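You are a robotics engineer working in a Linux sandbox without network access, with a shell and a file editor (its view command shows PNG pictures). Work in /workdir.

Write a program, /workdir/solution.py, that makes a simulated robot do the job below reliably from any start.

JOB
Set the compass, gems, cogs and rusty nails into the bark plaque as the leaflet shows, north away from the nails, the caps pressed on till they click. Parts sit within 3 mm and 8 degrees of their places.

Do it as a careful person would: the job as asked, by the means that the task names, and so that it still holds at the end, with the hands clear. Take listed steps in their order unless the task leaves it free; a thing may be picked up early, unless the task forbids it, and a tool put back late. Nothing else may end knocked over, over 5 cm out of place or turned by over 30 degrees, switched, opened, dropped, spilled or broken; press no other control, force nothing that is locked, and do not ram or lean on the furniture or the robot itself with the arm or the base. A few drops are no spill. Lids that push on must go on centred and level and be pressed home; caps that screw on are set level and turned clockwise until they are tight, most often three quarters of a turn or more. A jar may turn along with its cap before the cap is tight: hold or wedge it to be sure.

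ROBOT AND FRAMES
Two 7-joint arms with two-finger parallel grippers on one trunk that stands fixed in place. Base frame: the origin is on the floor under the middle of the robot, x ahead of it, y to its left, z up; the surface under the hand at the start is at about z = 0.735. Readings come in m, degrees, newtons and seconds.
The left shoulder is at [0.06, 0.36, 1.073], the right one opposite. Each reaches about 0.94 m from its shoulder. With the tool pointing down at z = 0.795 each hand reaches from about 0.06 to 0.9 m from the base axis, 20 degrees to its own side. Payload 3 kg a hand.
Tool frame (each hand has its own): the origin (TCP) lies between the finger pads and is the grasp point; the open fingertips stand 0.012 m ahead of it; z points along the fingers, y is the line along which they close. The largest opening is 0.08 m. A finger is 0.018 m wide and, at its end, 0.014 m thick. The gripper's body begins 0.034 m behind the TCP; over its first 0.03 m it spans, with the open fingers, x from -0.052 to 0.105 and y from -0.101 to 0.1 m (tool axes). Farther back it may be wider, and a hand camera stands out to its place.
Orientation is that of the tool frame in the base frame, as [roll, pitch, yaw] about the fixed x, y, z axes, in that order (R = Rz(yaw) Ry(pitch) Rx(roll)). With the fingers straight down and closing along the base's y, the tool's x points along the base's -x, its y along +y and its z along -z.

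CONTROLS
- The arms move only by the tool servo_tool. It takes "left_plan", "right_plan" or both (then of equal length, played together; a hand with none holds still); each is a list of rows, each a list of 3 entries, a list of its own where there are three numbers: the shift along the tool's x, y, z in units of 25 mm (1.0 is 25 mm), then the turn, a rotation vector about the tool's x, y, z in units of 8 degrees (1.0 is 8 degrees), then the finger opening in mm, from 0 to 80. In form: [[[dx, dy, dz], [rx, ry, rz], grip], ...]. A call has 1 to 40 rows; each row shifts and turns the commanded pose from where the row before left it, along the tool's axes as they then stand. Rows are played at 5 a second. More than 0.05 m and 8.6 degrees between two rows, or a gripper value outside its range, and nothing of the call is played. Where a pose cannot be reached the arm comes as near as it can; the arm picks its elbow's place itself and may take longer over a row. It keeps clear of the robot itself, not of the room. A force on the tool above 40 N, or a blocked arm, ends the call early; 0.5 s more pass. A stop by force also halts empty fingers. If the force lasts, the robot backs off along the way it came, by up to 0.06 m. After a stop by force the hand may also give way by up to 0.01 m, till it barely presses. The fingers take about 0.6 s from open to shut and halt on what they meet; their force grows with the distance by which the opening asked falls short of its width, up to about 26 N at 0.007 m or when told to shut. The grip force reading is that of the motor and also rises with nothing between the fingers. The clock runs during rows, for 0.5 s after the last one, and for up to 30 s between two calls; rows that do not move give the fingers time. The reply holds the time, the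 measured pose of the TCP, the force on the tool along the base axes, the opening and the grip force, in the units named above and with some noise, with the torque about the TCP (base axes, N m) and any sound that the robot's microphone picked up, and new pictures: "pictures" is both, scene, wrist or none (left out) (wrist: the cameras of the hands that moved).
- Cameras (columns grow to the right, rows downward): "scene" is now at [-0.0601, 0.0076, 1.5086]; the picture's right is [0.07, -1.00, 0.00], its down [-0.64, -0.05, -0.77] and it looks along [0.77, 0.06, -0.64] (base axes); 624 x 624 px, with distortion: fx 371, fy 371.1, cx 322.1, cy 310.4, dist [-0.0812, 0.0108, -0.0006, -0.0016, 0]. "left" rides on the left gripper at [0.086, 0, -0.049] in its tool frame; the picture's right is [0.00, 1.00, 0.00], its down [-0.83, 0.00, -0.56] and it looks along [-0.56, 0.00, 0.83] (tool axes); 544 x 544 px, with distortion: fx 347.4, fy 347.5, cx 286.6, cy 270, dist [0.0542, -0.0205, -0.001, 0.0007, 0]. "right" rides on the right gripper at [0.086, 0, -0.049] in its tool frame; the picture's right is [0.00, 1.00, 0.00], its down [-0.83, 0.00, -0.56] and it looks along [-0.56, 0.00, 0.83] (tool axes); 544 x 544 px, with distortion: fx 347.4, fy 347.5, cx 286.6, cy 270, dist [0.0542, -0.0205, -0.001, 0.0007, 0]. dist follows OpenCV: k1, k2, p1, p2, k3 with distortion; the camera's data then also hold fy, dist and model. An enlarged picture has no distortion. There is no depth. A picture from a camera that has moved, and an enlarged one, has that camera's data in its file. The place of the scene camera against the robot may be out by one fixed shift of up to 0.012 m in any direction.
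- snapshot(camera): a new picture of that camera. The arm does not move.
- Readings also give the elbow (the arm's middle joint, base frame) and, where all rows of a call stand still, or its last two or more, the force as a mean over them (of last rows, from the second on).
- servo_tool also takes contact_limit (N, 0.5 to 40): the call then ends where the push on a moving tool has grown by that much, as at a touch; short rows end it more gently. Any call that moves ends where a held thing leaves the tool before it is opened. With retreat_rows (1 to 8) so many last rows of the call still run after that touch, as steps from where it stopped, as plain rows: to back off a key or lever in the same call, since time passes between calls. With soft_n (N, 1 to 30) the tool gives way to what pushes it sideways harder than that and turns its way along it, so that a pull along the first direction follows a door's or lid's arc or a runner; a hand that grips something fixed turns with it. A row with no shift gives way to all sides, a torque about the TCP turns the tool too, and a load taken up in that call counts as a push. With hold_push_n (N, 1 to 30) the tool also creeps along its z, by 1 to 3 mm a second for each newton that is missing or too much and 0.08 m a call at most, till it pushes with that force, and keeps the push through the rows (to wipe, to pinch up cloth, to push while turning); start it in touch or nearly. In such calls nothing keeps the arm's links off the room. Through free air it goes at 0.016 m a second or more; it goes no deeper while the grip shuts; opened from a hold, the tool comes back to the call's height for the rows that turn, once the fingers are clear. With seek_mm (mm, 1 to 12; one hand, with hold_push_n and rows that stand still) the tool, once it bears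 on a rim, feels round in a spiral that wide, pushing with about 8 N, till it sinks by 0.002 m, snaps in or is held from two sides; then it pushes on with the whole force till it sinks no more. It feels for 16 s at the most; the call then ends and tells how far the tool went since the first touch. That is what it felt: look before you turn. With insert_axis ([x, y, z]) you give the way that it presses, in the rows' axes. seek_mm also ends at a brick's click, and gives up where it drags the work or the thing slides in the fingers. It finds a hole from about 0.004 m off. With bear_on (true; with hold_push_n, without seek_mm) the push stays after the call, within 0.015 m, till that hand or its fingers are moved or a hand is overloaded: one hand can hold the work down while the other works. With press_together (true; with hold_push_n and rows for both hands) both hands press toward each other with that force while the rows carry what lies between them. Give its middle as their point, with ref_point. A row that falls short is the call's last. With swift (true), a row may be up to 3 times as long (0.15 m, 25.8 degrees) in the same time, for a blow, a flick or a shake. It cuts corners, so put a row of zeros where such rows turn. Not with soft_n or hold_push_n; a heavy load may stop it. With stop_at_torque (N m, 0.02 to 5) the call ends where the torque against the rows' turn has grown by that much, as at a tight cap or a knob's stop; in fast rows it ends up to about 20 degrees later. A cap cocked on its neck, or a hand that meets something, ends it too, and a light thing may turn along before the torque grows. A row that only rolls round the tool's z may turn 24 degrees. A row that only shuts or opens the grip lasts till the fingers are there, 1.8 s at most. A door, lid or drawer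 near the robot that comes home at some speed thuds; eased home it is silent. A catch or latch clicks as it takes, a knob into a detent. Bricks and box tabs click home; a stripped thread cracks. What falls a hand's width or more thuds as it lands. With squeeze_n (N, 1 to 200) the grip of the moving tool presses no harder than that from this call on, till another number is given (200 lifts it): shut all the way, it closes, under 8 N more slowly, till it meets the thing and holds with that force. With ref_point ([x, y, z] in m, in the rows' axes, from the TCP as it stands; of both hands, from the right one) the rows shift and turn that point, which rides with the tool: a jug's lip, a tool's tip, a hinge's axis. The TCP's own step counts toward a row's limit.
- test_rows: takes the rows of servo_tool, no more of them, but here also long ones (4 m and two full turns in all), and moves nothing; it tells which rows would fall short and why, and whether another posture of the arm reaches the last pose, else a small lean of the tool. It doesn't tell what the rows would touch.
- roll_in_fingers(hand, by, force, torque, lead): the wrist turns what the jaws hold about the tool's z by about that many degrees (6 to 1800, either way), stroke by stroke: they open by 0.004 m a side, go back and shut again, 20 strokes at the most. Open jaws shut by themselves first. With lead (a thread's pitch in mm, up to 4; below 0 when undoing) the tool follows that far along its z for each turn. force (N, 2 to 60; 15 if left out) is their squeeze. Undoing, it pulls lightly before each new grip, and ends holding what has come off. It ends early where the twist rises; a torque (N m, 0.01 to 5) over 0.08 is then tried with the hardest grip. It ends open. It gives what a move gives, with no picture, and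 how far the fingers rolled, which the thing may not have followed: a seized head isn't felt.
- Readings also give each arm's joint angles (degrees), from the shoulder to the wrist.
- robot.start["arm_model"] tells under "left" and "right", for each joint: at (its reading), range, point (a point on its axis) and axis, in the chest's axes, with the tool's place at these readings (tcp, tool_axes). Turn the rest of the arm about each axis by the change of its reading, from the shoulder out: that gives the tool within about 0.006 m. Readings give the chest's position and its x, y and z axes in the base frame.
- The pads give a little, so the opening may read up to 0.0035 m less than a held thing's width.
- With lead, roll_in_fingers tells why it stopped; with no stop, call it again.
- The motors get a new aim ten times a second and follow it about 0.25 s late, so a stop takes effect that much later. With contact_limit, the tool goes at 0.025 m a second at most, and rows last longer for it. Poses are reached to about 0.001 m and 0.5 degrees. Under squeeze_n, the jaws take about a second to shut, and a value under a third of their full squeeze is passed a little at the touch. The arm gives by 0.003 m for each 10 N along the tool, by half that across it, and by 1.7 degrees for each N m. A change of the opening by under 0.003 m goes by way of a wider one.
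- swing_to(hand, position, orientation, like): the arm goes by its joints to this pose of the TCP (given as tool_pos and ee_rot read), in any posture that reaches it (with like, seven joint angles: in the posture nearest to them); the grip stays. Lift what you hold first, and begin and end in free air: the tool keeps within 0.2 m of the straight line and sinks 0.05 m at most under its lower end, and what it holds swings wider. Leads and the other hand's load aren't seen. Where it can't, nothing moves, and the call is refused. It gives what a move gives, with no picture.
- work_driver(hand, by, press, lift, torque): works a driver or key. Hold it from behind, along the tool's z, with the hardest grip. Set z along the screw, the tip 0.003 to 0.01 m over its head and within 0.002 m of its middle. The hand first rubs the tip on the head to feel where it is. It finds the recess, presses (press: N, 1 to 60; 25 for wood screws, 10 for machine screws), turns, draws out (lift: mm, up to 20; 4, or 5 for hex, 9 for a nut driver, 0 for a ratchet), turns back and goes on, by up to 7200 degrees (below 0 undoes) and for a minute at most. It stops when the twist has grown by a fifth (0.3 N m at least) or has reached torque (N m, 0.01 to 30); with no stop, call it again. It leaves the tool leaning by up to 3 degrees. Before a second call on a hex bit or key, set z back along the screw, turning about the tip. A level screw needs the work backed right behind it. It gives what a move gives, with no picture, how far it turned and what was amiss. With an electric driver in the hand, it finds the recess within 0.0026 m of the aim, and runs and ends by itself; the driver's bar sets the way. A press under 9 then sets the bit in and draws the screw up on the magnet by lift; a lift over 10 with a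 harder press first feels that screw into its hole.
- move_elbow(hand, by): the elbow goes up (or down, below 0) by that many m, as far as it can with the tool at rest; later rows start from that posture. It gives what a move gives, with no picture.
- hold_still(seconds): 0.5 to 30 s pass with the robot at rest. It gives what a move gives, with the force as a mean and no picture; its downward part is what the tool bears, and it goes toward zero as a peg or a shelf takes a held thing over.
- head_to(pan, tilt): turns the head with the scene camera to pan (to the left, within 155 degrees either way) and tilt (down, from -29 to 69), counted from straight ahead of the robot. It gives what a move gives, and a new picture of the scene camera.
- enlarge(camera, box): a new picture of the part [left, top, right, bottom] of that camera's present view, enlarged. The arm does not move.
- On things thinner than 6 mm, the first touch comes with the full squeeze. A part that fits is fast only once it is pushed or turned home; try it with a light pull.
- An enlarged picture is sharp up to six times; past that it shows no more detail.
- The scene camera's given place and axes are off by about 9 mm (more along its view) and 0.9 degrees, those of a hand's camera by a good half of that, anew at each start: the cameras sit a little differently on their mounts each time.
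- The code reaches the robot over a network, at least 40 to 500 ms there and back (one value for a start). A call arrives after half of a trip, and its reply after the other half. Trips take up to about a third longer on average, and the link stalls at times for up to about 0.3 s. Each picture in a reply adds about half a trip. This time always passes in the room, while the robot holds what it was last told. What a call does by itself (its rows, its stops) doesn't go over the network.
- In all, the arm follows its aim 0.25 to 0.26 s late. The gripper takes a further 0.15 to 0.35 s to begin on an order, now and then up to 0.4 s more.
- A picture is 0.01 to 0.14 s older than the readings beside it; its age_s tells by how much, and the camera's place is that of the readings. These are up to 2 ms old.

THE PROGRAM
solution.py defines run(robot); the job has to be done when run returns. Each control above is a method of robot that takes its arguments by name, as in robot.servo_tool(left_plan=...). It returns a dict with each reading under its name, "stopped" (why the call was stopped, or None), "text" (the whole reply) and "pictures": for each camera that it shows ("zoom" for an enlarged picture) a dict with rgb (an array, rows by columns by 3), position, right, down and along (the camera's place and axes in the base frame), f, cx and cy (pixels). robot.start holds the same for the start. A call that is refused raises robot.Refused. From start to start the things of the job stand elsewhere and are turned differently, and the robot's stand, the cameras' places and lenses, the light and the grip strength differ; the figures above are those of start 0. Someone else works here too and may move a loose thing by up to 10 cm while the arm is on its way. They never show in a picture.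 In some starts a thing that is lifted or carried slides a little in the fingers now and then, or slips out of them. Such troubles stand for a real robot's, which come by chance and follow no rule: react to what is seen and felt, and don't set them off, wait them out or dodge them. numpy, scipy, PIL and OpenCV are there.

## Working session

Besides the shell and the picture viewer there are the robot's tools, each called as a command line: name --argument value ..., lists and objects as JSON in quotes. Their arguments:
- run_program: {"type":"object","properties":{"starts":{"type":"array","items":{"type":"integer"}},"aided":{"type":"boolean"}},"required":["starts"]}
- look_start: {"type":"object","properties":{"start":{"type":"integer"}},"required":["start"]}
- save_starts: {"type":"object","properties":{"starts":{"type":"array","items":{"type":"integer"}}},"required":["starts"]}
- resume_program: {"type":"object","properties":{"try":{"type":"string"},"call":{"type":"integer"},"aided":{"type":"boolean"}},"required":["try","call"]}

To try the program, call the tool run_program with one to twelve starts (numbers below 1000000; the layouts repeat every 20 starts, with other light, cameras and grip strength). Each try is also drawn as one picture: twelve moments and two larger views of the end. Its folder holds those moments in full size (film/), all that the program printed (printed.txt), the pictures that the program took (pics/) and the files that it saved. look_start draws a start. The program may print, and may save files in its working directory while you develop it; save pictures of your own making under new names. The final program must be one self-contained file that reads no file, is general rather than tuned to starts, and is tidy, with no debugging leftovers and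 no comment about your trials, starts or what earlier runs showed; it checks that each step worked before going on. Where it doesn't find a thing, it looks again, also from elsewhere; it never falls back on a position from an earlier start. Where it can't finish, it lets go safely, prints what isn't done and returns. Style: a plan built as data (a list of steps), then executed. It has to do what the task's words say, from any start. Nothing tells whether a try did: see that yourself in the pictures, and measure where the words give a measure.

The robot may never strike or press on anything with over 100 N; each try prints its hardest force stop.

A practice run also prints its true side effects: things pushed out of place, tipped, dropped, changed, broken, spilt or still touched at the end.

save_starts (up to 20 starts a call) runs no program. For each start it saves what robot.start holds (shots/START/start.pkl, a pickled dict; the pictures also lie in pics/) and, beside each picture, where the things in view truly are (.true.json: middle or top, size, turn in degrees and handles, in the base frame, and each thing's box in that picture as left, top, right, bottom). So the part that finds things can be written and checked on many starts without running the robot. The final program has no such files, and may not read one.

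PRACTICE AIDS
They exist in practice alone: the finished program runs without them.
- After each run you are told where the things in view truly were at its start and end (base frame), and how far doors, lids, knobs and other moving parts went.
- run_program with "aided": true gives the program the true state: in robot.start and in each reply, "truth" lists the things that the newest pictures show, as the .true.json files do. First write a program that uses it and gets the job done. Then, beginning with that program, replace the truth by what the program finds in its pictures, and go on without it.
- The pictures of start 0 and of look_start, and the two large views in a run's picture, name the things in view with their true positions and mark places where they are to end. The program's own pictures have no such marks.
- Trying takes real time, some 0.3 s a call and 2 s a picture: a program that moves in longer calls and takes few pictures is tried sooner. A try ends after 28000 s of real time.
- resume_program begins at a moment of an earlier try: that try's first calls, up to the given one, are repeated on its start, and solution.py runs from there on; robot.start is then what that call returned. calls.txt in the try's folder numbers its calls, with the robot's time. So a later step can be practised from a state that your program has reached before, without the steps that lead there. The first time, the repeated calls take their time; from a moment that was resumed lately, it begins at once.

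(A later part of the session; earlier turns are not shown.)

```bash
cd /workdir && cat src/1_model.py src/2_*.py src/3_*.py
```

```text
"""Inlays the bark plaque as its leaflet shows.

The job is the list PLAN. Each step finds a part, measures it with a hand camera, brings it to
its seat and looks whether it sits there. Poses are 4 x 4 matrices in metres. Unless said
otherwise they are given in the plaque's frame: the origin lies in the middle of the plaque's
face, x points north (away from the nails) and z up.
"""
import heapq
import itertools
from contextlib import suppress
from dataclasses import dataclass, replace
from functools import cache, cached_property, partial

import cv2
import numpy as np
from scipy import ndimage
from scipy.spatial.transform import Rotation

MM = 0.001
UP = np.array([0.0, 0.0, 1.0])


class Setback(Exception):
    """A step did not go as planned."""


class DeadEnd(Setback):
    """Trying again at once would not help."""


# ------------------------------------------------------------------------------------ geometry

def make_pose(axes=np.eye(3), origin=(0, 0, 0)):
    pose = np.eye(4)
    pose[:3, :3], pose[:3, 3] = axes, origin
    return pose


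def shift(x=0.0, y=0.0, z=0.0):
    return make_pose(origin=(x, y, z))


def raised(pose, height):
    return shift(0, 0, height) @ pose


def turn(axes, degrees):
    return make_pose(Rotation.from_euler(axes, degrees, degrees=True).as_matrix())


def inverse(pose):
    return make_pose(pose[:3, :3].T, -pose[:3, 3] @ pose[:3, :3])


def apply(pose, points):
    return np.asarray(points) @ pose[:3, :3].T + pose[:3, 3]


def nudged(pose, twist):
    """The pose shifted by twist[:3] and turned about its origin by the vector twist[3:]."""
    return make_pose(Rotation.from_rotvec(twist[3:]).as_matrix() @ pose[:3, :3], pose[:3, 3] + twist[:3])


def unit(vectors):
    return vectors / (np.linalg.norm(vectors, axis=-1, keepdims=True) + 1e-12)


def frame(origin, z, x):
    """The pose with this z axis whose x axis is nearest to x."""
    y = unit(np.cross(z, x))
    return make_pose(np.column_stack([np.cross(y, unit(z)), y, unit(z)]), origin)


def angle(a, b):
    return np.degrees(np.arccos(np.clip(unit(a) @ unit(b), -1, 1)))


def heading(vector):
    return np.degrees(np.arctan2(vector[1], vector[0]))


def distance(a, b):
    return np.linalg.norm(a[:3, 3] - b[:3, 3])


def twist_angle(a, b):
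    return np.degrees(np.arccos(np.clip(((a[:3, :3] * b[:3, :3]).sum() - 1) / 2, -1, 1)))


def wrap(degrees, period=360):
    return (degrees + period / 2) % period - period / 2


def by_cost(options):
    """The options, tuples that begin with a cost, cheapest first."""
    return sorted(options, key=lambda option: option[0])


def grid(xs, ys, zs):
    return np.stack(np.meshgrid(xs, ys, zs, indexing="ij"), -1).reshape(-1, 3)


def ring(radius, x=0.0, y=0.0, z=0.0, count=48):
    around = np.linspace(0, 2 * np.pi, count, endpoint=False)
    return np.column_stack([x + radius * np.cos(around), y + radius * np.sin(around), np.full(count, z)])


def edges_of(corners):
    """The sides of a closed polygon as rows of (middle, direction)."""
    following = np.roll(corners, -1, axis=0)
    return np.hstack([(corners + following) / 2, unit(following - corners)])


def silhouette(points, eye, count):
    """Evenly spread (point, direction) rows along the outline of a convex body."""
    local = apply(inverse(frame(eye, -eye, np.roll(eye, 1) * (1, -2, 3))), points)
    flat = np.float32(local[:, :2] / local[:, 2:])
    order = cv2.convexHull(flat, returnPoints=False)[:, 0]
    order = np.append(order, order[0])
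    run = np.append(0, np.cumsum(np.linalg.norm(np.diff(flat[order], axis=0), axis=1)))
    stops = np.linspace(0, run[-1], count, endpoint=False)
    side = np.searchsorted(run, stops, side="right") - 1
    steps = points[order[side + 1]] - points[order[side]]
    share = (stops - run[side]) / (run[side + 1] - run[side])
    return np.hstack([points[order[side]] + steps * share[:, None], unit(steps)])


# --------------------------------------------------------------------------------------- parts

@dataclass(eq=False)
class Kind:
    """A sort of part, in mm. Its z axis runs from foot to top, with the origin half way up."""
    name: str
    colour: str
    bodies: tuple           # convex bodies of revolution, each a profile of (radius, height)
    bite: float             # how far the fingertips reach past its middle
    period: float = 0       # degrees after which it looks the same; 0 if it is round
    rims: tuple = ()        # radii of the circles on its top face
    teeth: int = 0
    root: float = 0         # radius between the teeth
    holes: tuple = ()       # distance from the axis and radius of five holes in the face
    domed: bool = False

    @cached_property
    def radius(self):
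        return max(r for r, _ in self.bodies[0]) * MM

    @cached_property
    def height(self):
        return max(z for body in self.bodies for _, z in body) * MM

    @cached_property
    def size(self):
        """Radius of the ball that holds it."""
        return np.hypot(self.radius, self.height / 2)

    @cached_property
    def plain(self):
        """The same without the holes in its face."""
        return replace(self, holes=()) if self.holes else self

    @cached_property
    def shells(self):
        return [np.vstack([ring(r * MM, z=z * MM - self.height / 2) for r, z in body]) for body in self.bodies]

    @cached_property
    def corners(self):
        """The outline of a flat face."""
        if not self.teeth:
            return ring(self.radius)
        along = np.add.outer(np.arange(self.teeth), (-0.02, 0.18, 0.3, 0.42, 0.62, 0.8)).ravel()
        around = along * 2 * np.pi / self.teeth
        radii = np.tile([self.root * MM] + [self.radius] * 3 + [self.root * MM] * 2, self.teeth)
        return np.column_stack([radii * np.cos(around), radii * np.sin(around), 0 * radii])

    @cached_property
    def rim(self):
        return edges_of(self.corners)

    @cached_property
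    def face(self):
        """All the edges of its top face."""
        circles = [ring(r * MM, count=min(64, int(8 * r))) for r in self.rims]
        if self.holes:
            circles += [ring(self.holes[1] * MM, x, y, count=14) for x, y, _ in ring(self.holes[0] * MM, count=5)]
        return np.vstack([edges_of(outline) for outline in circles + [self.corners] * (self.teeth > 0)])

    def edges(self, pose, eye):
        """(point, direction) rows of the edges that a camera at eye sees."""
        eye = apply(inverse(pose), eye)
        toward = unit(eye)
        near = np.array([0, 0, np.sign(eye[2]) * self.height / 2, 0, 0, 0])
        rows = [] if self.teeth else [silhouette(shell, eye, count) for shell, count in zip(self.shells, (64, 24))]
        if self.rims:
            rows.append(self.face[::1 if abs(toward[2]) > 0.35 else 5] + near)
        if self.teeth:
            front = self.rim[unit(self.rim[:, :3]) @ unit(eye * (1, 1, 0)) > 0.4]
            rows.append(front[np.cross(front[:, 3:], UP) @ toward > 0.15] - near)
            ridges = self.corners[np.isin(np.arange(len(self.corners)) % 6, (1, 3))]
            ridges = ridges[unit(ridges) @ unit(eye * (1, 1, 0)) > 0]
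            rows += [np.hstack([ridges, np.tile(UP, (len(ridges), 1))]) + near * share
                     for share in ((0,) if abs(toward[2]) > 0.7 else (-0.6, 0, 0.6)) if abs(toward[2]) < 0.93]
        rows = np.vstack(rows)
        return np.hstack([apply(pose, rows[:, :3]), rows[:, 3:] @ pose[:3, :3].T])

    def depth(self, pose):
        """How far it reaches below its middle."""
        return -(self.shells[0] @ pose[2, :3]).min()


def disc(radius, height, bevel=0.0):
    return ((radius - bevel, 0), (radius, bevel), (radius, height)),


def dome(radius, shoulder, height, bevel=0.0):
    arc = np.linspace(0.2, np.pi / 2, 8)
    crown = zip(radius * np.cos(arc), shoulder + (height - shoulder) * np.sin(arc))
    return (*disc(radius, shoulder, bevel)[0], *crown),


BEZEL = Kind("brass bezel", "brass", disc(27.1, 12.7, 1.6), bite=0.7, rims=(23.2,))
COMPASS = Kind("compass", "black", disc(22.25, 15.6), bite=0.2, period=360, rims=(20.9,))
TEAL_GEM = Kind("teal gem", "teal", dome(10.8, 11.6, 17.9, 0.8), bite=3.2, domed=True)
ORANGE_GEM = replace(TEAL_GEM, name="orange gem", colour="orange")
LARGE_COG = Kind("large cog", "brass", disc(22, 8), bite=2.7, period=360, rims=(2.9,), teeth=14, root=19,
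                 holes=(12.1, 3.25))
MEDIUM_COG = Kind("medium cog", "copper", disc(17, 8), bite=2.7, period=360, rims=(2.9,), teeth=11, root=14,
                  holes=(9.35, 2.5))
SMALL_COG = Kind("small cog", "steel", disc(12.9, 8), bite=2.7, period=40, rims=(3,), teeth=9, root=9.9)
COGS = LARGE_COG, MEDIUM_COG, SMALL_COG
CAP = Kind("cap", "black", dome(7.35, 10.4, 12.8), bite=4.4, domed=True)
NAIL = Kind("nail", "rust", (((2.9, 1.8), (3, 2), (3, 138.4), (0.3, 150)), ((5.7, 0), (5.7, 1.8))), bite=3.5)

# ------------------------------------------------------------------------------ plaque and plan

TABLE_IN_BASE = 0.735                   # height of the table in the robot's base frame
TABLE, BOARD, RACK_NOTCH, RACK_TOP = -40 * MM, -22 * MM, -10 * MM, -7 * MM
BACK_LIMIT, SIDE_LIMIT = 0.19, 0.41     # beyond them stand the leaflet, a basket and a pile of shirts
POCKET_FLOOR, BEZEL_FLOOR, PIN_TOP = -5 * MM, 1 * MM, 16 * MM
BEZEL_POCKET, TEAL_POCKET, ORANGE_POCKET = np.array([(72, -12), (58, 37), (28, -41)]) * MM
PINS = np.array([(8, 28), (-1, -11.5), (-17, -38.5)]) * MM
GROOVES = np.array([-50, -71, -92]) * MM


@dataclass(eq=False)
class Step:
    """A part goes to its seat."""
    name: str
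    kind: Kind
    seat: np.ndarray
    entry: float            # how far above the seat the part first meets a pin or a rim
    after: tuple = ()       # the kinds of part that it rests on
    clicks: bool = False


def standing(kind, place, floor):
    """Upright and turned as on the leaflet, which makes the compass point north."""
    return shift(*place, floor + kind.height / 2) @ turn("z", -90)


def lying(groove, tip_side):
    return shift(groove, tip_side * 3 * MM, 0) @ turn("x", -90 * tip_side)


PLAN = [
    Step("teal gem into its pocket", TEAL_GEM, standing(TEAL_GEM, TEAL_POCKET, POCKET_FLOOR), 5 * MM),
    Step("orange gem into its pocket", ORANGE_GEM, standing(ORANGE_GEM, ORANGE_POCKET, POCKET_FLOOR), 5 * MM),
    Step("bezel into its pocket", BEZEL, standing(BEZEL, BEZEL_POCKET, POCKET_FLOOR), 5 * MM),
    Step("compass into the bezel", COMPASS, standing(COMPASS, BEZEL_POCKET, BEZEL_FLOOR), 7 * MM, (BEZEL,)),
    *(Step(f"{cog.name} onto its pin", cog, standing(cog, pin, 0), PIN_TOP) for cog, pin in zip(COGS, PINS)),
    *(Step(f"cap onto the pin of the {cog.name}", CAP, standing(CAP, pin, cog.height), PIN_TOP - cog.height,
           (cog,), clicks=True) for cog, pin in zip(COGS, PINS)),
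    Step("nail into the middle groove", NAIL, lying(GROOVES[1], -1), 3 * MM),
    Step("nail into the north groove", NAIL, lying(GROOVES[0], 1), 3 * MM),
    Step("nail into the south groove", NAIL, lying(GROOVES[2], 1), 3 * MM),
]


# -------------------------------------------------------------------------------------- vision

BOARD_COLOUR = np.array([158, 140, 95])
COLOURS = {     # ranges of brightness, redness and blueness
    "brass": ((3.6, 5.6), (0.10, 0.28), (-1.20, -0.72)),
    "copper": ((3.4, 5.4), (0.47, 0.70), (-0.58, -0.42)),
    "steel": ((4.2, 5.6), (-0.03, 0.03), (-0.18, 0.00)),
    "black": ((2.0, 4.0), (-0.04, 0.04), (-0.15, 0.05)),
    "glare on black": ((2.0, 5.6), (-0.04, 0.04), (-0.15, 0.05)),
    "teal": ((3.4, 5.4), (-2.00, -0.35), (-0.30, 0.20)),
    "orange": ((3.8, 5.2), (0.38, 0.66), (-1.10, -0.66)),
    "rust": ((3.4, 4.2), (0.29, 0.38), (-0.60, -0.42)),
}


def blur(image, width):
    return cv2.GaussianBlur(image, (0, 0), width)


class View:
    """An undistorted picture and the pose of the camera that took it."""

    def __init__(self, picture, pose, gain=1.0):
        self.rgb = np.float32(blur(np.float32(picture["rgb"]), 0.9) * gain)
        self.pose, self.likenesses = pose, {}
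        self.focus, self.middle = picture["f"], np.array([picture["cx"], picture["cy"]])

    @property
    def eye(self):
        return self.pose[:3, 3]

    @cached_property
    def tones(self):
        """Brightness, redness and blueness, each on a log scale."""
        red, green, blue = np.moveaxis(np.log(self.rgb + 12), -1, 0)
        return np.dstack([(red + green + blue) / 3, red - green, blue - green])

    @cached_property
    def grain(self):
        """How clearly an edge runs through each pixel, as a vector at twice the angle of its normal."""
        across, down = (cv2.Sobel(self.tones, -1, *order, scale=1 / 8) for order in ((1, 0), (0, 1)))
        xx, yy, xy = ((a * b).sum(-1) for a, b in ((across, across), (down, down), (across, down)))
        return np.dstack([xx - yy, 2 * xy]) / (xx + yy + 0.025 ** 2)[..., None]

    def likeness(self, colour):
        """From 0 to 1, how much each pixel is of this colour."""
        if colour not in self.likenesses:
            low, high = np.float32(COLOURS[colour]).T
            excess = (self.tones - np.clip(self.tones, low, high)) / np.float32((0.2, 0.05, 0.07))
            self.likenesses[colour] = np.exp(-np.minimum((excess ** 2).sum(-1), 20))
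        return self.likenesses[colour]

    def project(self, points):
        local = (points - self.eye) @ self.pose[:3, :3]
        return local[..., :2] / np.maximum(local[..., 2:], MM) * self.focus + self.middle

    def meets(self, points, z):
        """Where the rays through these points are at height z."""
        return self.eye + (points - self.eye) * (z - self.eye[2]) / (points[..., 2:] - self.eye[2])

    def scale(self, point):
        """Pixels per metre at this point."""
        return self.focus / max((point - self.eye) @ self.pose[:3, 2], 0.03)

    def shows(self, points):
        pixels = self.project(points)
        return ((pixels > 1) & (pixels < np.array(self.rgb.shape[1::-1]) - 2)).all(-1)

    def sample(self, image, points):
        """The image's values at a two-dimensional array of points."""
        return cv2.remap(image, np.float32(self.project(points)), None, cv2.INTER_LINEAR,
                         borderMode=cv2.BORDER_REPLICATE)

    def from_above(self, image, xs, ys, z):
        return self.sample(image, grid(xs, ys, z).reshape(len(xs), len(ys), 3))

    def edge_grain(self, edges):
        """The grain that these edges would give."""
        x, y = unit(self.project(edges[:, :3] + edges[:, 3:] * MM) - self.project(edges[:, :3])).T
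        return np.float32(np.column_stack([y * y - x * x, -2 * x * y]))

    def find_edges(self, edges, reach, light=None):
        """Normals of the edges, the way along them to the picture's edge, and its weight.

        With the image light, only edges count that are light on their left.
        """
        normals = unit(np.cross(edges[:, 3:], self.eye - edges[:, :3]))
        step = reach / 8
        across = edges[:, None, :3] + normals[:, None] * np.arange(-10, 11)[:, None] * step
< truncated lines 368-478 >
...start, end = (points[kept, 0, ::-1] * cell + (xs[0], ys[0]) for points in (marks, moved))
    slide = np.median(end - start, axis=0)
    rows = np.column_stack([np.tile(np.eye(2), (len(start), 1)), (start[:, ::-1] * (-1, 1)).ravel()])
    x, y, spin = solve(rows, (end - start - slide).ravel(), np.ones(len(rows)), np.array([MM, MM, 0.01]),
                       np.zeros(3), 0.3 * MM)
    return shift(*(slide + (x, y))) @ turn("z", np.degrees(spin))


# ------------------------------------------------------------------------------- finding parts

@dataclass(eq=False)
class Part:
    kind: Kind
    pose: np.ndarray
    score: float = 0        # how well the pictures agree with this pose, from 0 to 1

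    @property
    def middle(self):
        return self.pose[:3, 3]

    @property
    def tilt(self):
        """Degrees by which it leans away from the attitude that it is to end in."""
        return abs(angle(self.pose[:3, 2], UP) - (90 if self.kind is NAIL else 0))

    @property
    def blocks(self):
        return [cylinder(self.pose @ shift(0, 0, (z.min() + z.max()) / 2), x.max(), np.ptp(z))
                for x, _, z in (shell.T for shell in self.kind.shells)]


def doubt_of(shifts, turns, axes=np.eye(3)):
    """The twists, as columns, by which a pose may be off: so many mm along and degrees about the axes."""
    return np.kron(np.eye(2), axes) * np.append(np.multiply(shifts, MM), np.radians(turns))


LEVEL_DOUBT = doubt_of((4, 4, 0.4), (0.7, 0.7, 8))
TUMBLED_DOUBT = doubt_of((4, 4, 1), (8, 8, 8))
PERCHED_DOUBT = doubt_of((3, 3, 3), (8, 8, 8))
SEATED_DOUBT = doubt_of((2, 2, 0.4), (1.5, 1.5, 8))


def fineness(view, pose):
    """How closely this view tells where an edge lies."""
    return max(0.4 * MM, 1.2 / view.scale(pose[:3, 3]))


def visible_edges(kind, pose, view):
    """The edges that neither board nor plaque hides, and their share of all."""
    edges = kind.edges(pose, view.eye)
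    seen = view.shows(edges[:, :3])
    for block, top in ((WORK_BOARD, BOARD), (PLAQUE, 0)):
        if (below := edges[:, 2] < top - 2 * MM).any():
            seen &= ~(below & block.covers(view.meets(edges[:, :3], top - MM)))
    return (edges[seen] if seen.sum() > 8 else edges), seen.mean()


def refine(kind, pose, views, doubt):
    """Moves the pose until the part's edges lie on those in the views."""
    drift = np.zeros(6)
    for reach in np.array([2.5, 2, 2, 1.5, 1.2, 1, 0.8]) * MM:
        equations = []
        for view in views:
            edges, _ = visible_edges(kind, pose, view)
            normals, offsets, weights = view.find_edges(edges, max(reach, 2 * fineness(view, pose)))
            equations.append(np.column_stack([twist_rows(edges[:, :3], normals, pose[:3, 3]), offsets, weights]))
        table = np.vstack(equations)
        if not kind.teeth:
            table[:, 3:6] -= np.outer(table[:, 3:6] @ pose[:3, 2], pose[:3, 2])
        step = solve(table[:, :6] @ doubt, table[:, 6], table[:, 7], np.ones(6), drift, reach / 4)
        drift += step
        pose = nudged(pose, doubt @ step)
    return pose


def agreement(kind, pose, views):
    """The share of the part's edges that show where this pose has them, less for a wrong colour."""
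    shares, weights, colour = [], [], "glare on black" if kind is COMPASS else kind.colour
    for view in views:
        (edges, visible), fine = visible_edges(kind, pose, view), fineness(view, pose)
        _, offsets, sharp = view.find_edges(edges, 2 * fine)
        along = (view.sample(view.grain, edges[None, :, :3])[0] * view.edge_grain(edges)).sum(1)
        found = (sharp > 0) * np.exp(-(offsets / fine) ** 2) * np.clip(2 * along, 0, 1)
        middle = edges[:, :3].mean(0)
        inside = middle + (edges[:, :3] - middle) * np.array([0.3, 0.55, 0.8])[:, None, None]
        shares.append(found.mean() * min(view.sample(view.likeness(colour), inside).mean() / 0.3, 1))
        weights.append(visible)
    return np.dot(shares, weights) / (sum(weights) + 1e-9) * max(weights) ** 0.4


def scan(kind, poses, offsets, views, keep):
    """The best few of the poses, each moved by the offset at which its edges follow the views' grain."""
    totals = np.zeros((len(poses), len(offsets)))
    for view in views:
        grain = blur(view.grain, 0.7 * MM * view.scale(poses[0][:3, 3]))
        steps = np.float32(offsets @ view.pose[:3, :3]).T[:, None]
        for total, pose in zip(totals, poses):
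            edges = kind.edges(pose, view.eye)
            x, y, z = np.float32(apply(inverse(view.pose), edges[:, :3])).T[..., None] + steps
            zoom, (column, row) = np.float32(view.focus) / z, np.float32(view.middle)
            seen = cv2.remap(grain, x * zoom + column, y * zoom + row, cv2.INTER_NEAREST)
            total += (seen @ view.edge_grain(edges)[..., None]).mean(0)[:, 0]
    return [shift(*offsets[totals[k].argmax()]) @ poses[k] for k in np.argsort(-totals.max(1))[:keep]]


def with_spin(kind, pose, views):
    """The pose turned about its axis to fit a cog's holes or the compass's red north."""
    if kind.holes:
        return max((pose @ turn("z", 360 * k / kind.teeth) for k in range(kind.teeth)),
                   key=lambda turned: agreement(kind, turned, views))
    if kind is COMPASS:
        view = max(views, key=lambda view: unit(view.eye - pose[:3, 3]) @ pose[:3, 2])
        dial = np.array([ring(radius * MM, z=6.1 * MM, count=180) for radius in np.linspace(10, 18.5, 20)])
        red, green, blue = view.sample(view.rgb, apply(pose, dial)).reshape(-1, 3).T
        x, y, _ = np.clip(red - green - abs(green - blue) - 8, 0, 12) @ dial.reshape(-1, 3)
        return pose @ turn("z", np.degrees(np.arctan2(-x, y)))
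    return pose


def best_fit(kind, poses, offsets, views, doubt, keep):
    fits = [refine(kind.plain, pose, views, doubt) for pose in scan(kind.plain, poses, offsets, views, keep)]
    pose = with_spin(kind, max(fits, key=lambda fit: agreement(kind.plain, fit, views)), views)
    if kind.holes:
        pose = refine(kind, pose, views, doubt)
    return Part(kind, pose, agreement(kind, pose, views))


def phases(kind, count):
    return [turn("z", 360 * k / count / kind.teeth) for k in range(count)] if kind.teeth else [np.eye(4)]


@cache
def attitudes(kind, tumbled):
    """The ways in which a part may stand or, if it has tumbled, lean or lie."""
    if kind is NAIL:
        slopes = (-18, -12, -6, 6, 12, 18) if tumbled else (0,)
        return [turn("ZY", (yaw, 90 + slope)) for yaw in range(0, 360, 2) for slope in slopes]
    if not tumbled:
        return phases(kind, 6)
    count = 150 if kind.domed else 300
    z, around = np.linspace(-0.999, 0.999, count), np.arange(count) * 2.39996
    axes = np.column_stack([np.sqrt(1 - z * z) * np.cos(around), np.sqrt(1 - z * z) * np.sin(around), z])
    return [frame((0, 0, 0), axis, UP) @ phase for axis in axes for phase in phases(kind, 4)
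            if axis[2] > -0.05 or kind.domed]


def resting_fit(kind, views, guess, span, tumbled):
    """The best fit for a part that rests within span of the first view's ray through guess."""
    view, fits = views[0], []
    steps = np.arange(-span, span + MM, 1.5 * MM)
    offsets = grid(steps, steps, 0)
    colour = blur(view.likeness(kind.colour), 0.5 * kind.radius * view.scale(guess))
    colour = view.sample(colour, (guess + offsets)[None])[0]
    offsets = offsets[colour >= (0 if kind is COMPASS else 0.6) * colour.max()]
    doubt, keep = (TUMBLED_DOUBT, 8) if tumbled else (LEVEL_DOUBT, 3)
    for level in (TABLE, BOARD, RACK_NOTCH, RACK_TOP, -NAIL.radius, 0):
        around = view.meets(guess, level + 7 * MM) + grid(*[(-1, 0, 1)] * 2, 0) * (span + tumbled * kind.size)
        if any(level in supports(kind, x, y) for x, y, _ in [*around, guess]):
            poses = [shift(*view.meets(guess, level + kind.depth(attitude))) @ attitude
                     for attitude in attitudes(kind, tumbled)]
            fit = best_fit(kind, poses, offsets, views, doubt, keep)
            if kind is NAIL:
                fit = slid_fit(fit, fit.pose[:3, 2], views, doubt)
            fits.append((fit.score - 0.15 * (level not in supports(kind, *fit.middle[:2]) and not tumbled), fit))
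    return max(fits, key=lambda fit: fit[0])[1]


def slid_fit(part, way, views, doubt):
    """The best fit for the part somewhere along a line."""
    poses = [part.pose] + [part.pose @ turn("x", 180)] * (part.kind is NAIL)
    return best_fit(part.kind, poses, np.outer(np.arange(-0.035, 0.035, MM), unit(way)), views, doubt, 2)


def identify(kind, views, guess, span):
    """The likeliest pose of a part near guess: level, tumbled or, given two views, perched on something."""
    best = resting_fit(kind, views, guess, span, False)
    if best.score < (0.72 if len(views) == 1 or kind is NAIL else 1 if kind.domed else 0.8):
        tumbled = resting_fit(kind, views, guess, span, True)
        if tumbled.tilt > (2 if kind is NAIL else 12) and tumbled.score > best.score + 0.05:
            best = tumbled
    if best.score < 0.7 and len(views) > 1:
        for view in views[-2:]:
            alone = identify(kind, [view], guess, span)
            perched = slid_fit(alone, view.eye - alone.middle, views, PERCHED_DOUBT)
            if perched.score > best.score + 0.08:
                best = perched
    return best


def held_fit(kind, pose, tool, view):
    """The pose of a part between the fingers, which was last known to be at pose."""
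    axes, steps = tool[:3, :3], np.arange(-9, 9.1, 1.5) * MM
    firm, loose = doubt_of((0.3, 0.3, 0.3), (0.5, 0.7, 0.5), axes), doubt_of((2, 0.3, 2), (1, 8, 1), axes)
    turns, tips, offsets = [np.eye(4)], range(-24, 25, 8), grid(steps, 0, steps) @ axes.T
    if kind is NAIL:        # only its end under the camera shows how far it has slid lengthwise
        end = apply(inverse(tool), pose[:3, 3])[0] + kind.height / 2
        slides = np.arange(-15, 15, 0.5) * MM if 0.03 < end < 0.085 else [0]
        loose, tips, offsets = firm, [0], np.outer(slides, pose[:3, 2])
    elif kind.teeth:
        turns = [turn("z", spin) for spin in np.linspace(-180, 180, 7) / kind.teeth]
        for doubt in (firm, loose):
            doubt[3:, 5] += pose[:3, 2] * np.radians(8) * np.sign(pose[:3, 2] @ axes[:, 2])
    unmoved = best_fit(kind, [pose @ turned for turned in turns], np.zeros((1, 3)), [view], firm, 2)
    poses = [nudged(pose, np.append((0, 0, 0), axes[:, 1] * np.radians(tip))) @ turned
             for tip in tips for turned in turns]
    moved = best_fit(kind, poses, offsets, [view], loose, 6)
    differs = distance(moved.pose, unmoved.pose) > MM or twist_angle(moved.pose, unmoved.pose) > 3 + 9 * kind.domed
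    return moved if differs and moved.score > unmoved.score + (0.04 if kind is NAIL else 0.1) else unmoved


def seated_fit(kind, seat, views):
    """The best fit for a part at its seat or close to it."""
    if kind is NAIL:
        return slid_fit(Part(kind, refine(kind, seat, views, SEATED_DOUBT)), seat[:3, 2], views, SEATED_DOUBT)
    steps = np.arange(-4.5, 4.6, 1.5) * MM
    return best_fit(kind, [seat @ phase for phase in phases(kind, 6)], grid(steps, steps, 0), views, SEATED_DOUBT, 3)


def in_seat(part, seat, slack=1.0):
    """Whether the part is well within what the job allows."""
    miss, period = inverse(seat) @ part.pose, part.kind.period
    spin = wrap(heading(miss[:3, 0]), period) if period else 0
    near = distance(seat, part.pose) < (2 if part.kind is NAIL else 2.6) * MM * slack
    return near and max(angle(miss[:3, 2], UP), abs(spin)) < 5 * slack


def spot(kind, view, middle, radius, before=None):
    """(strength, place) of the patches round middle that have this part's colour and size.

    Patches on the mottled bark count little, unless they are new since the same view before.
    """
    cell, z = 1.5 * MM, BOARD + min(kind.radius * 4, kind.height / 2)
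    xs, ys = (np.arange(centre - radius, centre + radius, cell) for centre in middle[:2])
    places = grid(xs, ys, z).reshape(len(xs), len(ys), 3)
    size, smooth = kind.radius / cell, 0.5 * cell * view.scale(middle)
    colour = view.sample(blur(view.likeness(kind.colour), smooth), places) * view.shows(places)
    if kind is NAIL:
        bars = (cv2.warpAffine(np.pad(np.full((3, 99), 1 / 297), ((48, 48), (0, 0))),
                               cv2.getRotationMatrix2D((49, 49), yaw, 1), (99, 99)) for yaw in range(0, 180, 3))
        ridges = colour - blur(colour, 3 * size)
        strength = np.max([cv2.filter2D(ridges, -1, bar) for bar in bars], axis=0)
    else:
        grain = np.dstack([view.grain, np.linalg.norm(view.grain, axis=-1)])
        grain = blur(view.sample(blur(grain, smooth), places), 0.8 * size)
        roundness = np.minimum((grain[..., 2] - np.linalg.norm(grain[..., :2], axis=-1)) / 0.3, 1)
        strength = roundness * (blur(colour, 0.5 * size) - 0.6 * blur(colour, 1.6 * size))
    strength *= view.shows(places) & (places[..., 0] < BACK_LIMIT) & (abs(places[..., 1]) < SIDE_LIMIT)
    on_plaque = PLAQUE.covers(view.meets(places, 0))
    if before is None:
        strength *= 1 - 0.7 * on_plaque
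    else:
        change = np.minimum(np.linalg.norm(blur(view.tones - before.tones, 1), axis=-1) / 0.25, 1) ** 2
        strength *= 1 - 0.7 * on_plaque * (1 - blur(view.sample(change, places), 0.4 * size))
    peaks = (strength == ndimage.maximum_filter(strength, 9)) & (strength > 0.08)
    return list(zip(strength[peaks], places[peaks]))


def survey(looks, wanted, known):
    """The likeliest poses of the wanted kinds of part, leaving out what the known parts explain.

    Each look holds the arguments that spot takes after the kind.
    """
    found = []
    for kind in sorted(dict.fromkeys(wanted), key=lambda kind: -kind.size):
        patches = sorted(((*patch, look[0]) for look in looks for patch in spot(kind, *look)), key=lambda p: -p[0])
        fits, count = [], wanted.count(kind)
        others = [part for part in known + found if part.kind is not NAIL or kind is NAIL]
        for strength, place, view in patches:
            if len(fits) >= count + 8 or sum(fit.score > 0.7 for fit in fits) >= count:
                break
            explained = [part for part in others + fits if part.score > 0.55 or part.kind is kind]
            if not overlaps(explained, view, place):
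                fit = identify(kind, [view], place, 0.03 if kind is NAIL else 0.003 + kind.radius / 3)
                fit.score *= min(strength / 0.4, 1) ** 0.3 * (not overlaps(explained, view, fit.middle))
                fits.append(fit)
        found += [fit for fit in sorted(fits, key=lambda fit: -fit.score)[:count] if fit.score > 0.42]
    return sorted(found, key=lambda part: not PLAQUE.covers(part.middle))


def overlaps(parts, view, place):
    """Whether the ray through this place passes through one of the parts."""
    ray = view.meets(place, np.arange(TABLE, 0.03, 2 * MM)[:, None])
    return bool(parts) and Room([], parts).gaps(ray).min() < 2 * MM
```

```bash
cd /workdir && sed -n 84,207p src/2_vision.py; cat dev/tcal.py dev/tcal2.py
```

```text
    def find_edges(self, edges, reach, light=None):
        """Normals of the edges, the way along them to the picture's edge, and its weight.

        With the image light, only edges count that are light on their left.
        """
        normals = unit(np.cross(edges[:, 3:], self.eye - edges[:, :3]))
        step = reach / 8
        across = edges[:, None, :3] + normals[:, None] * np.arange(-10, 11)[:, None] * step
        values = self.sample(self.tones if light is None else light, across)
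        drop = values[:, :-2] - values[:, 2:]
        contrast = np.linalg.norm(drop, axis=-1) if light is None else np.maximum(drop, 0)
        inner = contrast[:, 1:-1]
        peaks = (inner >= contrast[:, :-2]) & (inner >= contrast[:, 2:])
        best = (np.sqrt(inner) * peaks * np.exp(-(np.arange(-8, 9) / 9) ** 2)).argmax(1)
        rows = np.arange(len(edges))
        before, peak, after = (contrast[rows, best + k] for k in range(3))
        fine = np.clip((after - before) / (2 * (2 * peak - before - after) + 1e-6), -0.5, 0.5)
        weights = peaks[rows, best] * self.shows(edges[:, :3]) * peak ** 2 / (peak ** 2 + 0.05 ** 2)
        return normals, (best - 8 + fine) * step, weights


def solve(jacobian, offsets, weights, leeway, drift, tolerance):
    """The robust least-squares step for values that have drifted from a guess with this leeway."""
    step, trust = np.zeros(len(leeway)), weights
    for _ in range(4):
        weighted = jacobian.T * trust / (2 * tolerance) ** 2
        step = np.linalg.solve(weighted @ jacobian + np.diag(leeway ** -2.0),
                               weighted @ offsets - drift / leeway ** 2)
        trust = weights / (1 + ((offsets - jacobian @ step) / tolerance) ** 2)
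    return step


def twist_rows(points, normals, origin):
    """How far each point moves along its normal under a twist about origin."""
    return np.hstack([normals, np.cross(points - origin, normals)])


# Bare wood in the bark, as circles of (radius, x, y, z), and half the width of a groove.
BARE_SPOTS = [(27.8 * MM, *BEZEL_POCKET, -2.9 * MM), (11.7 * MM, *TEAL_POCKET, -2.9 * MM),
              (11.7 * MM, *ORANGE_POCKET, -2.9 * MM)] + [(8.7 * MM, *pin, -0.7 * MM) for pin in PINS]
BARE_GROOVE = 3.8 * MM


def plaque_edges():
    rows = [edges_of(ring(*spot, count=40)) for spot in BARE_SPOTS]
    rows += [(x + side * BARE_GROOVE, y, -2.5 * MM, 0, side, 0)
             for x in GROOVES for side in (-1, 1) for y in np.linspace(-0.05, 0.05, 16)]
    return np.vstack(rows)


def match_plaque(view, span, yaws, cell=2 * MM):
    """How well and where, within span of the origin, the plaque's pattern shows."""
    xs = np.arange(-span - 0.13, span + 0.13, cell)
    seen = np.sqrt(view.from_above(blur(view.rgb[..., 1], 1), xs, xs, 0))
    inner = xs[:round(0.26 / cell)] + span
    best = (-1, None)
    for yaw in yaws:
        x, y, _ = apply(turn("z", -yaw), grid(inner, inner, 0)).T
        light = (abs(x) > 0.112) | (abs(y) > 0.059) | (abs(x[:, None] - GROOVES) < BARE_GROOVE).any(1)
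        for radius, spot_x, spot_y, _ in BARE_SPOTS:
            light |= np.hypot(x - spot_x, y - spot_y) < radius
        pattern = blur(np.float32(light).reshape(len(inner), -1), 1)
        scores = cv2.matchTemplate(*(image - blur(image, 0.02 / cell)
                                     for image in (seen, pattern)), cv2.TM_CCOEFF_NORMED)
        _, score, _, (column, row) = cv2.minMaxLoc(scores)
        if score > best[0]:
            best = score, shift(row * cell - span, column * cell - span) @ turn("z", yaw)
    return best


def colour_gain(views):
    """The gains that give the board beside the plaque its proper colour."""
    beside = grid(np.linspace(-0.12, 0.12, 30), (-0.11, -0.095, -0.08, 0.08, 0.095, 0.11), BOARD)
    colours = np.vstack([view.sample(view.rgb, beside[None])[0][view.shows(beside)] for view in views]) + 1
    return BOARD_COLOUR / np.median(colours / colours[:, 1:2], axis=0) / np.percentile(colours[:, 1], 70)


def calibrate(shots, plaque, mount, plaque_leeway, mount_leeway):
    """Fits the plaque's pose in the base frame and a camera's pose on its carrier.

    The shots are pairs of a picture and the carrier's pose. Gives both poses, the camera's
    colour gain and the share of the plaque's edges that lie where they should.
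    """
    edges = plaque_edges()
    views = [View(picture, inverse(plaque) @ carrier @ mount) for picture, carrier in shots]
    rough = [match_plaque(view, 0.08, range(-4, 5, 2), MM)[1] for view in views]
    leeway, drift = np.concatenate([plaque_leeway, mount_leeway]), np.zeros(12)
    for reach in np.array([0, 3, 3, 2, 1.5, 1.5, 1.2]) * MM:
        gain, equations = colour_gain(views), []
        for view, seen in zip(views, rough):
            light = np.float32(np.sqrt(np.maximum(view.rgb @ (gain * (-0.1, 1, -0.8)), 0)) / 8)
            normals, offsets, weights = view.find_edges(edges, reach or MM, light)
            if not reach:
                offsets = ((apply(seen, edges[:, :3]) - edges[:, :3]) * normals).sum(1)
                weights = view.shows(edges[:, :3])
            by_camera = twist_rows(edges[:, :3], normals, view.eye).reshape(-1, 3) @ view.pose[:3, :3]
            equations.append(np.column_stack([twist_rows(edges[:, :3], normals, 0), -by_camera.reshape(-1, 6),
                                              offsets, weights]))
        table = np.vstack(equations)
        step = solve(table[:, :12], table[:, 12], table[:, 13], leeway, drift, (reach or 8 * MM) / 4)
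        drift += step
        plaque, mount = plaque @ nudged(np.eye(4), step[:6]), mount @ nudged(np.eye(4), step[6:])
        for view, (_, carrier) in zip(views, shots):
            view.pose = inverse(plaque) @ carrier @ mount
    agreement = min(np.average(abs(rows[:, 12]) < 0.6 * MM, weights=rows[:, 13] + 1e-9) for rows in equations)
    return plaque, mount, gain, agreement


def plaque_drift(before, now, cell=0.5 * MM):
    """How the plaque has slid between its cleats since the same view before; None if it is hidden."""
    xs, ys = np.arange(-0.112, 0.112, cell), np.arange(-0.058, 0.058, cell)
    flat = [view.from_above(view.tones[..., 0], xs, ys, 0) for view in (before, now)]
    old, new = (np.uint8(np.clip(128 + 200 * (blur(image, 1.5) - blur(image, 8)), 0, 255)) for image in flat)
    marks = cv2.goodFeaturesToTrack(old, 400, 0.01, 7)
    moved, found, error = cv2.calcOpticalFlowPyrLK(old, new, marks, None, winSize=(17, 17), maxLevel=1)
    kept = (found[:, 0] > 0) & (error[:, 0] < 10)
    if kept.sum() < 20:
        return None
    start, end = (points[kept, 0, ::-1] * cell + (xs[0], ys[0]) for points in (marks, moved))
    slide = np.median(end - start, axis=0)
    rows = np.column_stack([np.tile(np.eye(2), (len(start), 1)), (start[:, ::-1] * (-1, 1)).ravel()])
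    x, y, spin = solve(rows, (end - start - slide).ravel(), np.ones(len(rows)), np.array([MM, MM, 0.01]),
                       np.zeros(3), 0.3 * MM)
    return shift(*(slide + (x, y))) @ turn("z", np.degrees(spin))
from data import *
np.set_printoptions(precision=1)
def shots_of(L,cam):
    vs=[v for v in L['views'] if v['cam']==cam][:4]
    return [(dict(rgb=cv2.imread(v['file'])[...,::-1],f=v['f'],cx=v['cx'],cy=v['cy']),v['carrier']) for v in vs],vs[0]['plaque']
if __name__=='__main__':
  for r in sorted(glob.glob('/workdir/runs/'+sys.argv[1])):
    L=load(r);tp=true_plaque(L)
    for cam in ('left','right'):
        sh,p0=shots_of(L,cam)
        print(r[-7:],cam,'start',(p0[:3,3]-tp)*1000,round(heading(p0[:3,0]),1))
        for pic,c in sh:
            s,p=match_plaque(View(pic,inverse(p0)@c@HAND_CAMERA),.04,(-2,0,2),MM);print('   ',round(s,2),p[:2,3]*1000,round(heading(p[:3,0])))
        P,M,g,a=calibrate(sh,p0,HAND_CAMERA,np.array([.02,.02,2e-4,1e-5,1e-5,.05]),np.repeat([.006,.012],3))
        print('  ',(P[:3,3]-tp)*1000,round(heading(P[:3,0]),2),(inverse(HAND_CAMERA)@M)[:3,3]*1000,round(twist_angle(HAND_CAMERA,M),2),round(a,2))
from tcal import *
from multiprocessing import Pool
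import time
def f(r):
    cv2.setNumThreads(1);L=load(r);tp=true_plaque(L);o=r[-11:]
    for cam in ('left','right'):
        sh,p0=shots_of(L,cam);t=time.time()
        P,M,g,a=calibrate(sh,p0,HAND_CAMERA,np.array([.02,.02,2e-4,1e-5,1e-5,.05]),np.repeat([.006,.012],3))
        o+=f' | {np.linalg.norm(P[:3,3]-tp)*1000:.1f} {a:.2f}'
    v=L['views'][1];sh=[(dict(rgb=cv2.imread(v['file'])[...,::-1],f=v['f'],cx=v['cx'],cy=v['cy']),v['carrier'])]
    a=calibrate(sh,v['plaque'],np.eye(4),np.array([1e-5]*5+[.1]),np.repeat([.01,.016],3))[3]
    s=match_plaque(view(L['views'][0]),.25,range(-30,31,5))[0]
    return o+f' head {a:.2f} match {s:.2f} {(p0[:2,3]-tp[:2])*1000} {heading(p0[:3,0]):.1f}'
print(os.cpu_count())
with Pool(4) as p: print('\n'.join(p.map(f,sorted(glob.glob('/workdir/runs/01[12]_*')+glob.glob('/workdir/runs/020_*')))))
```

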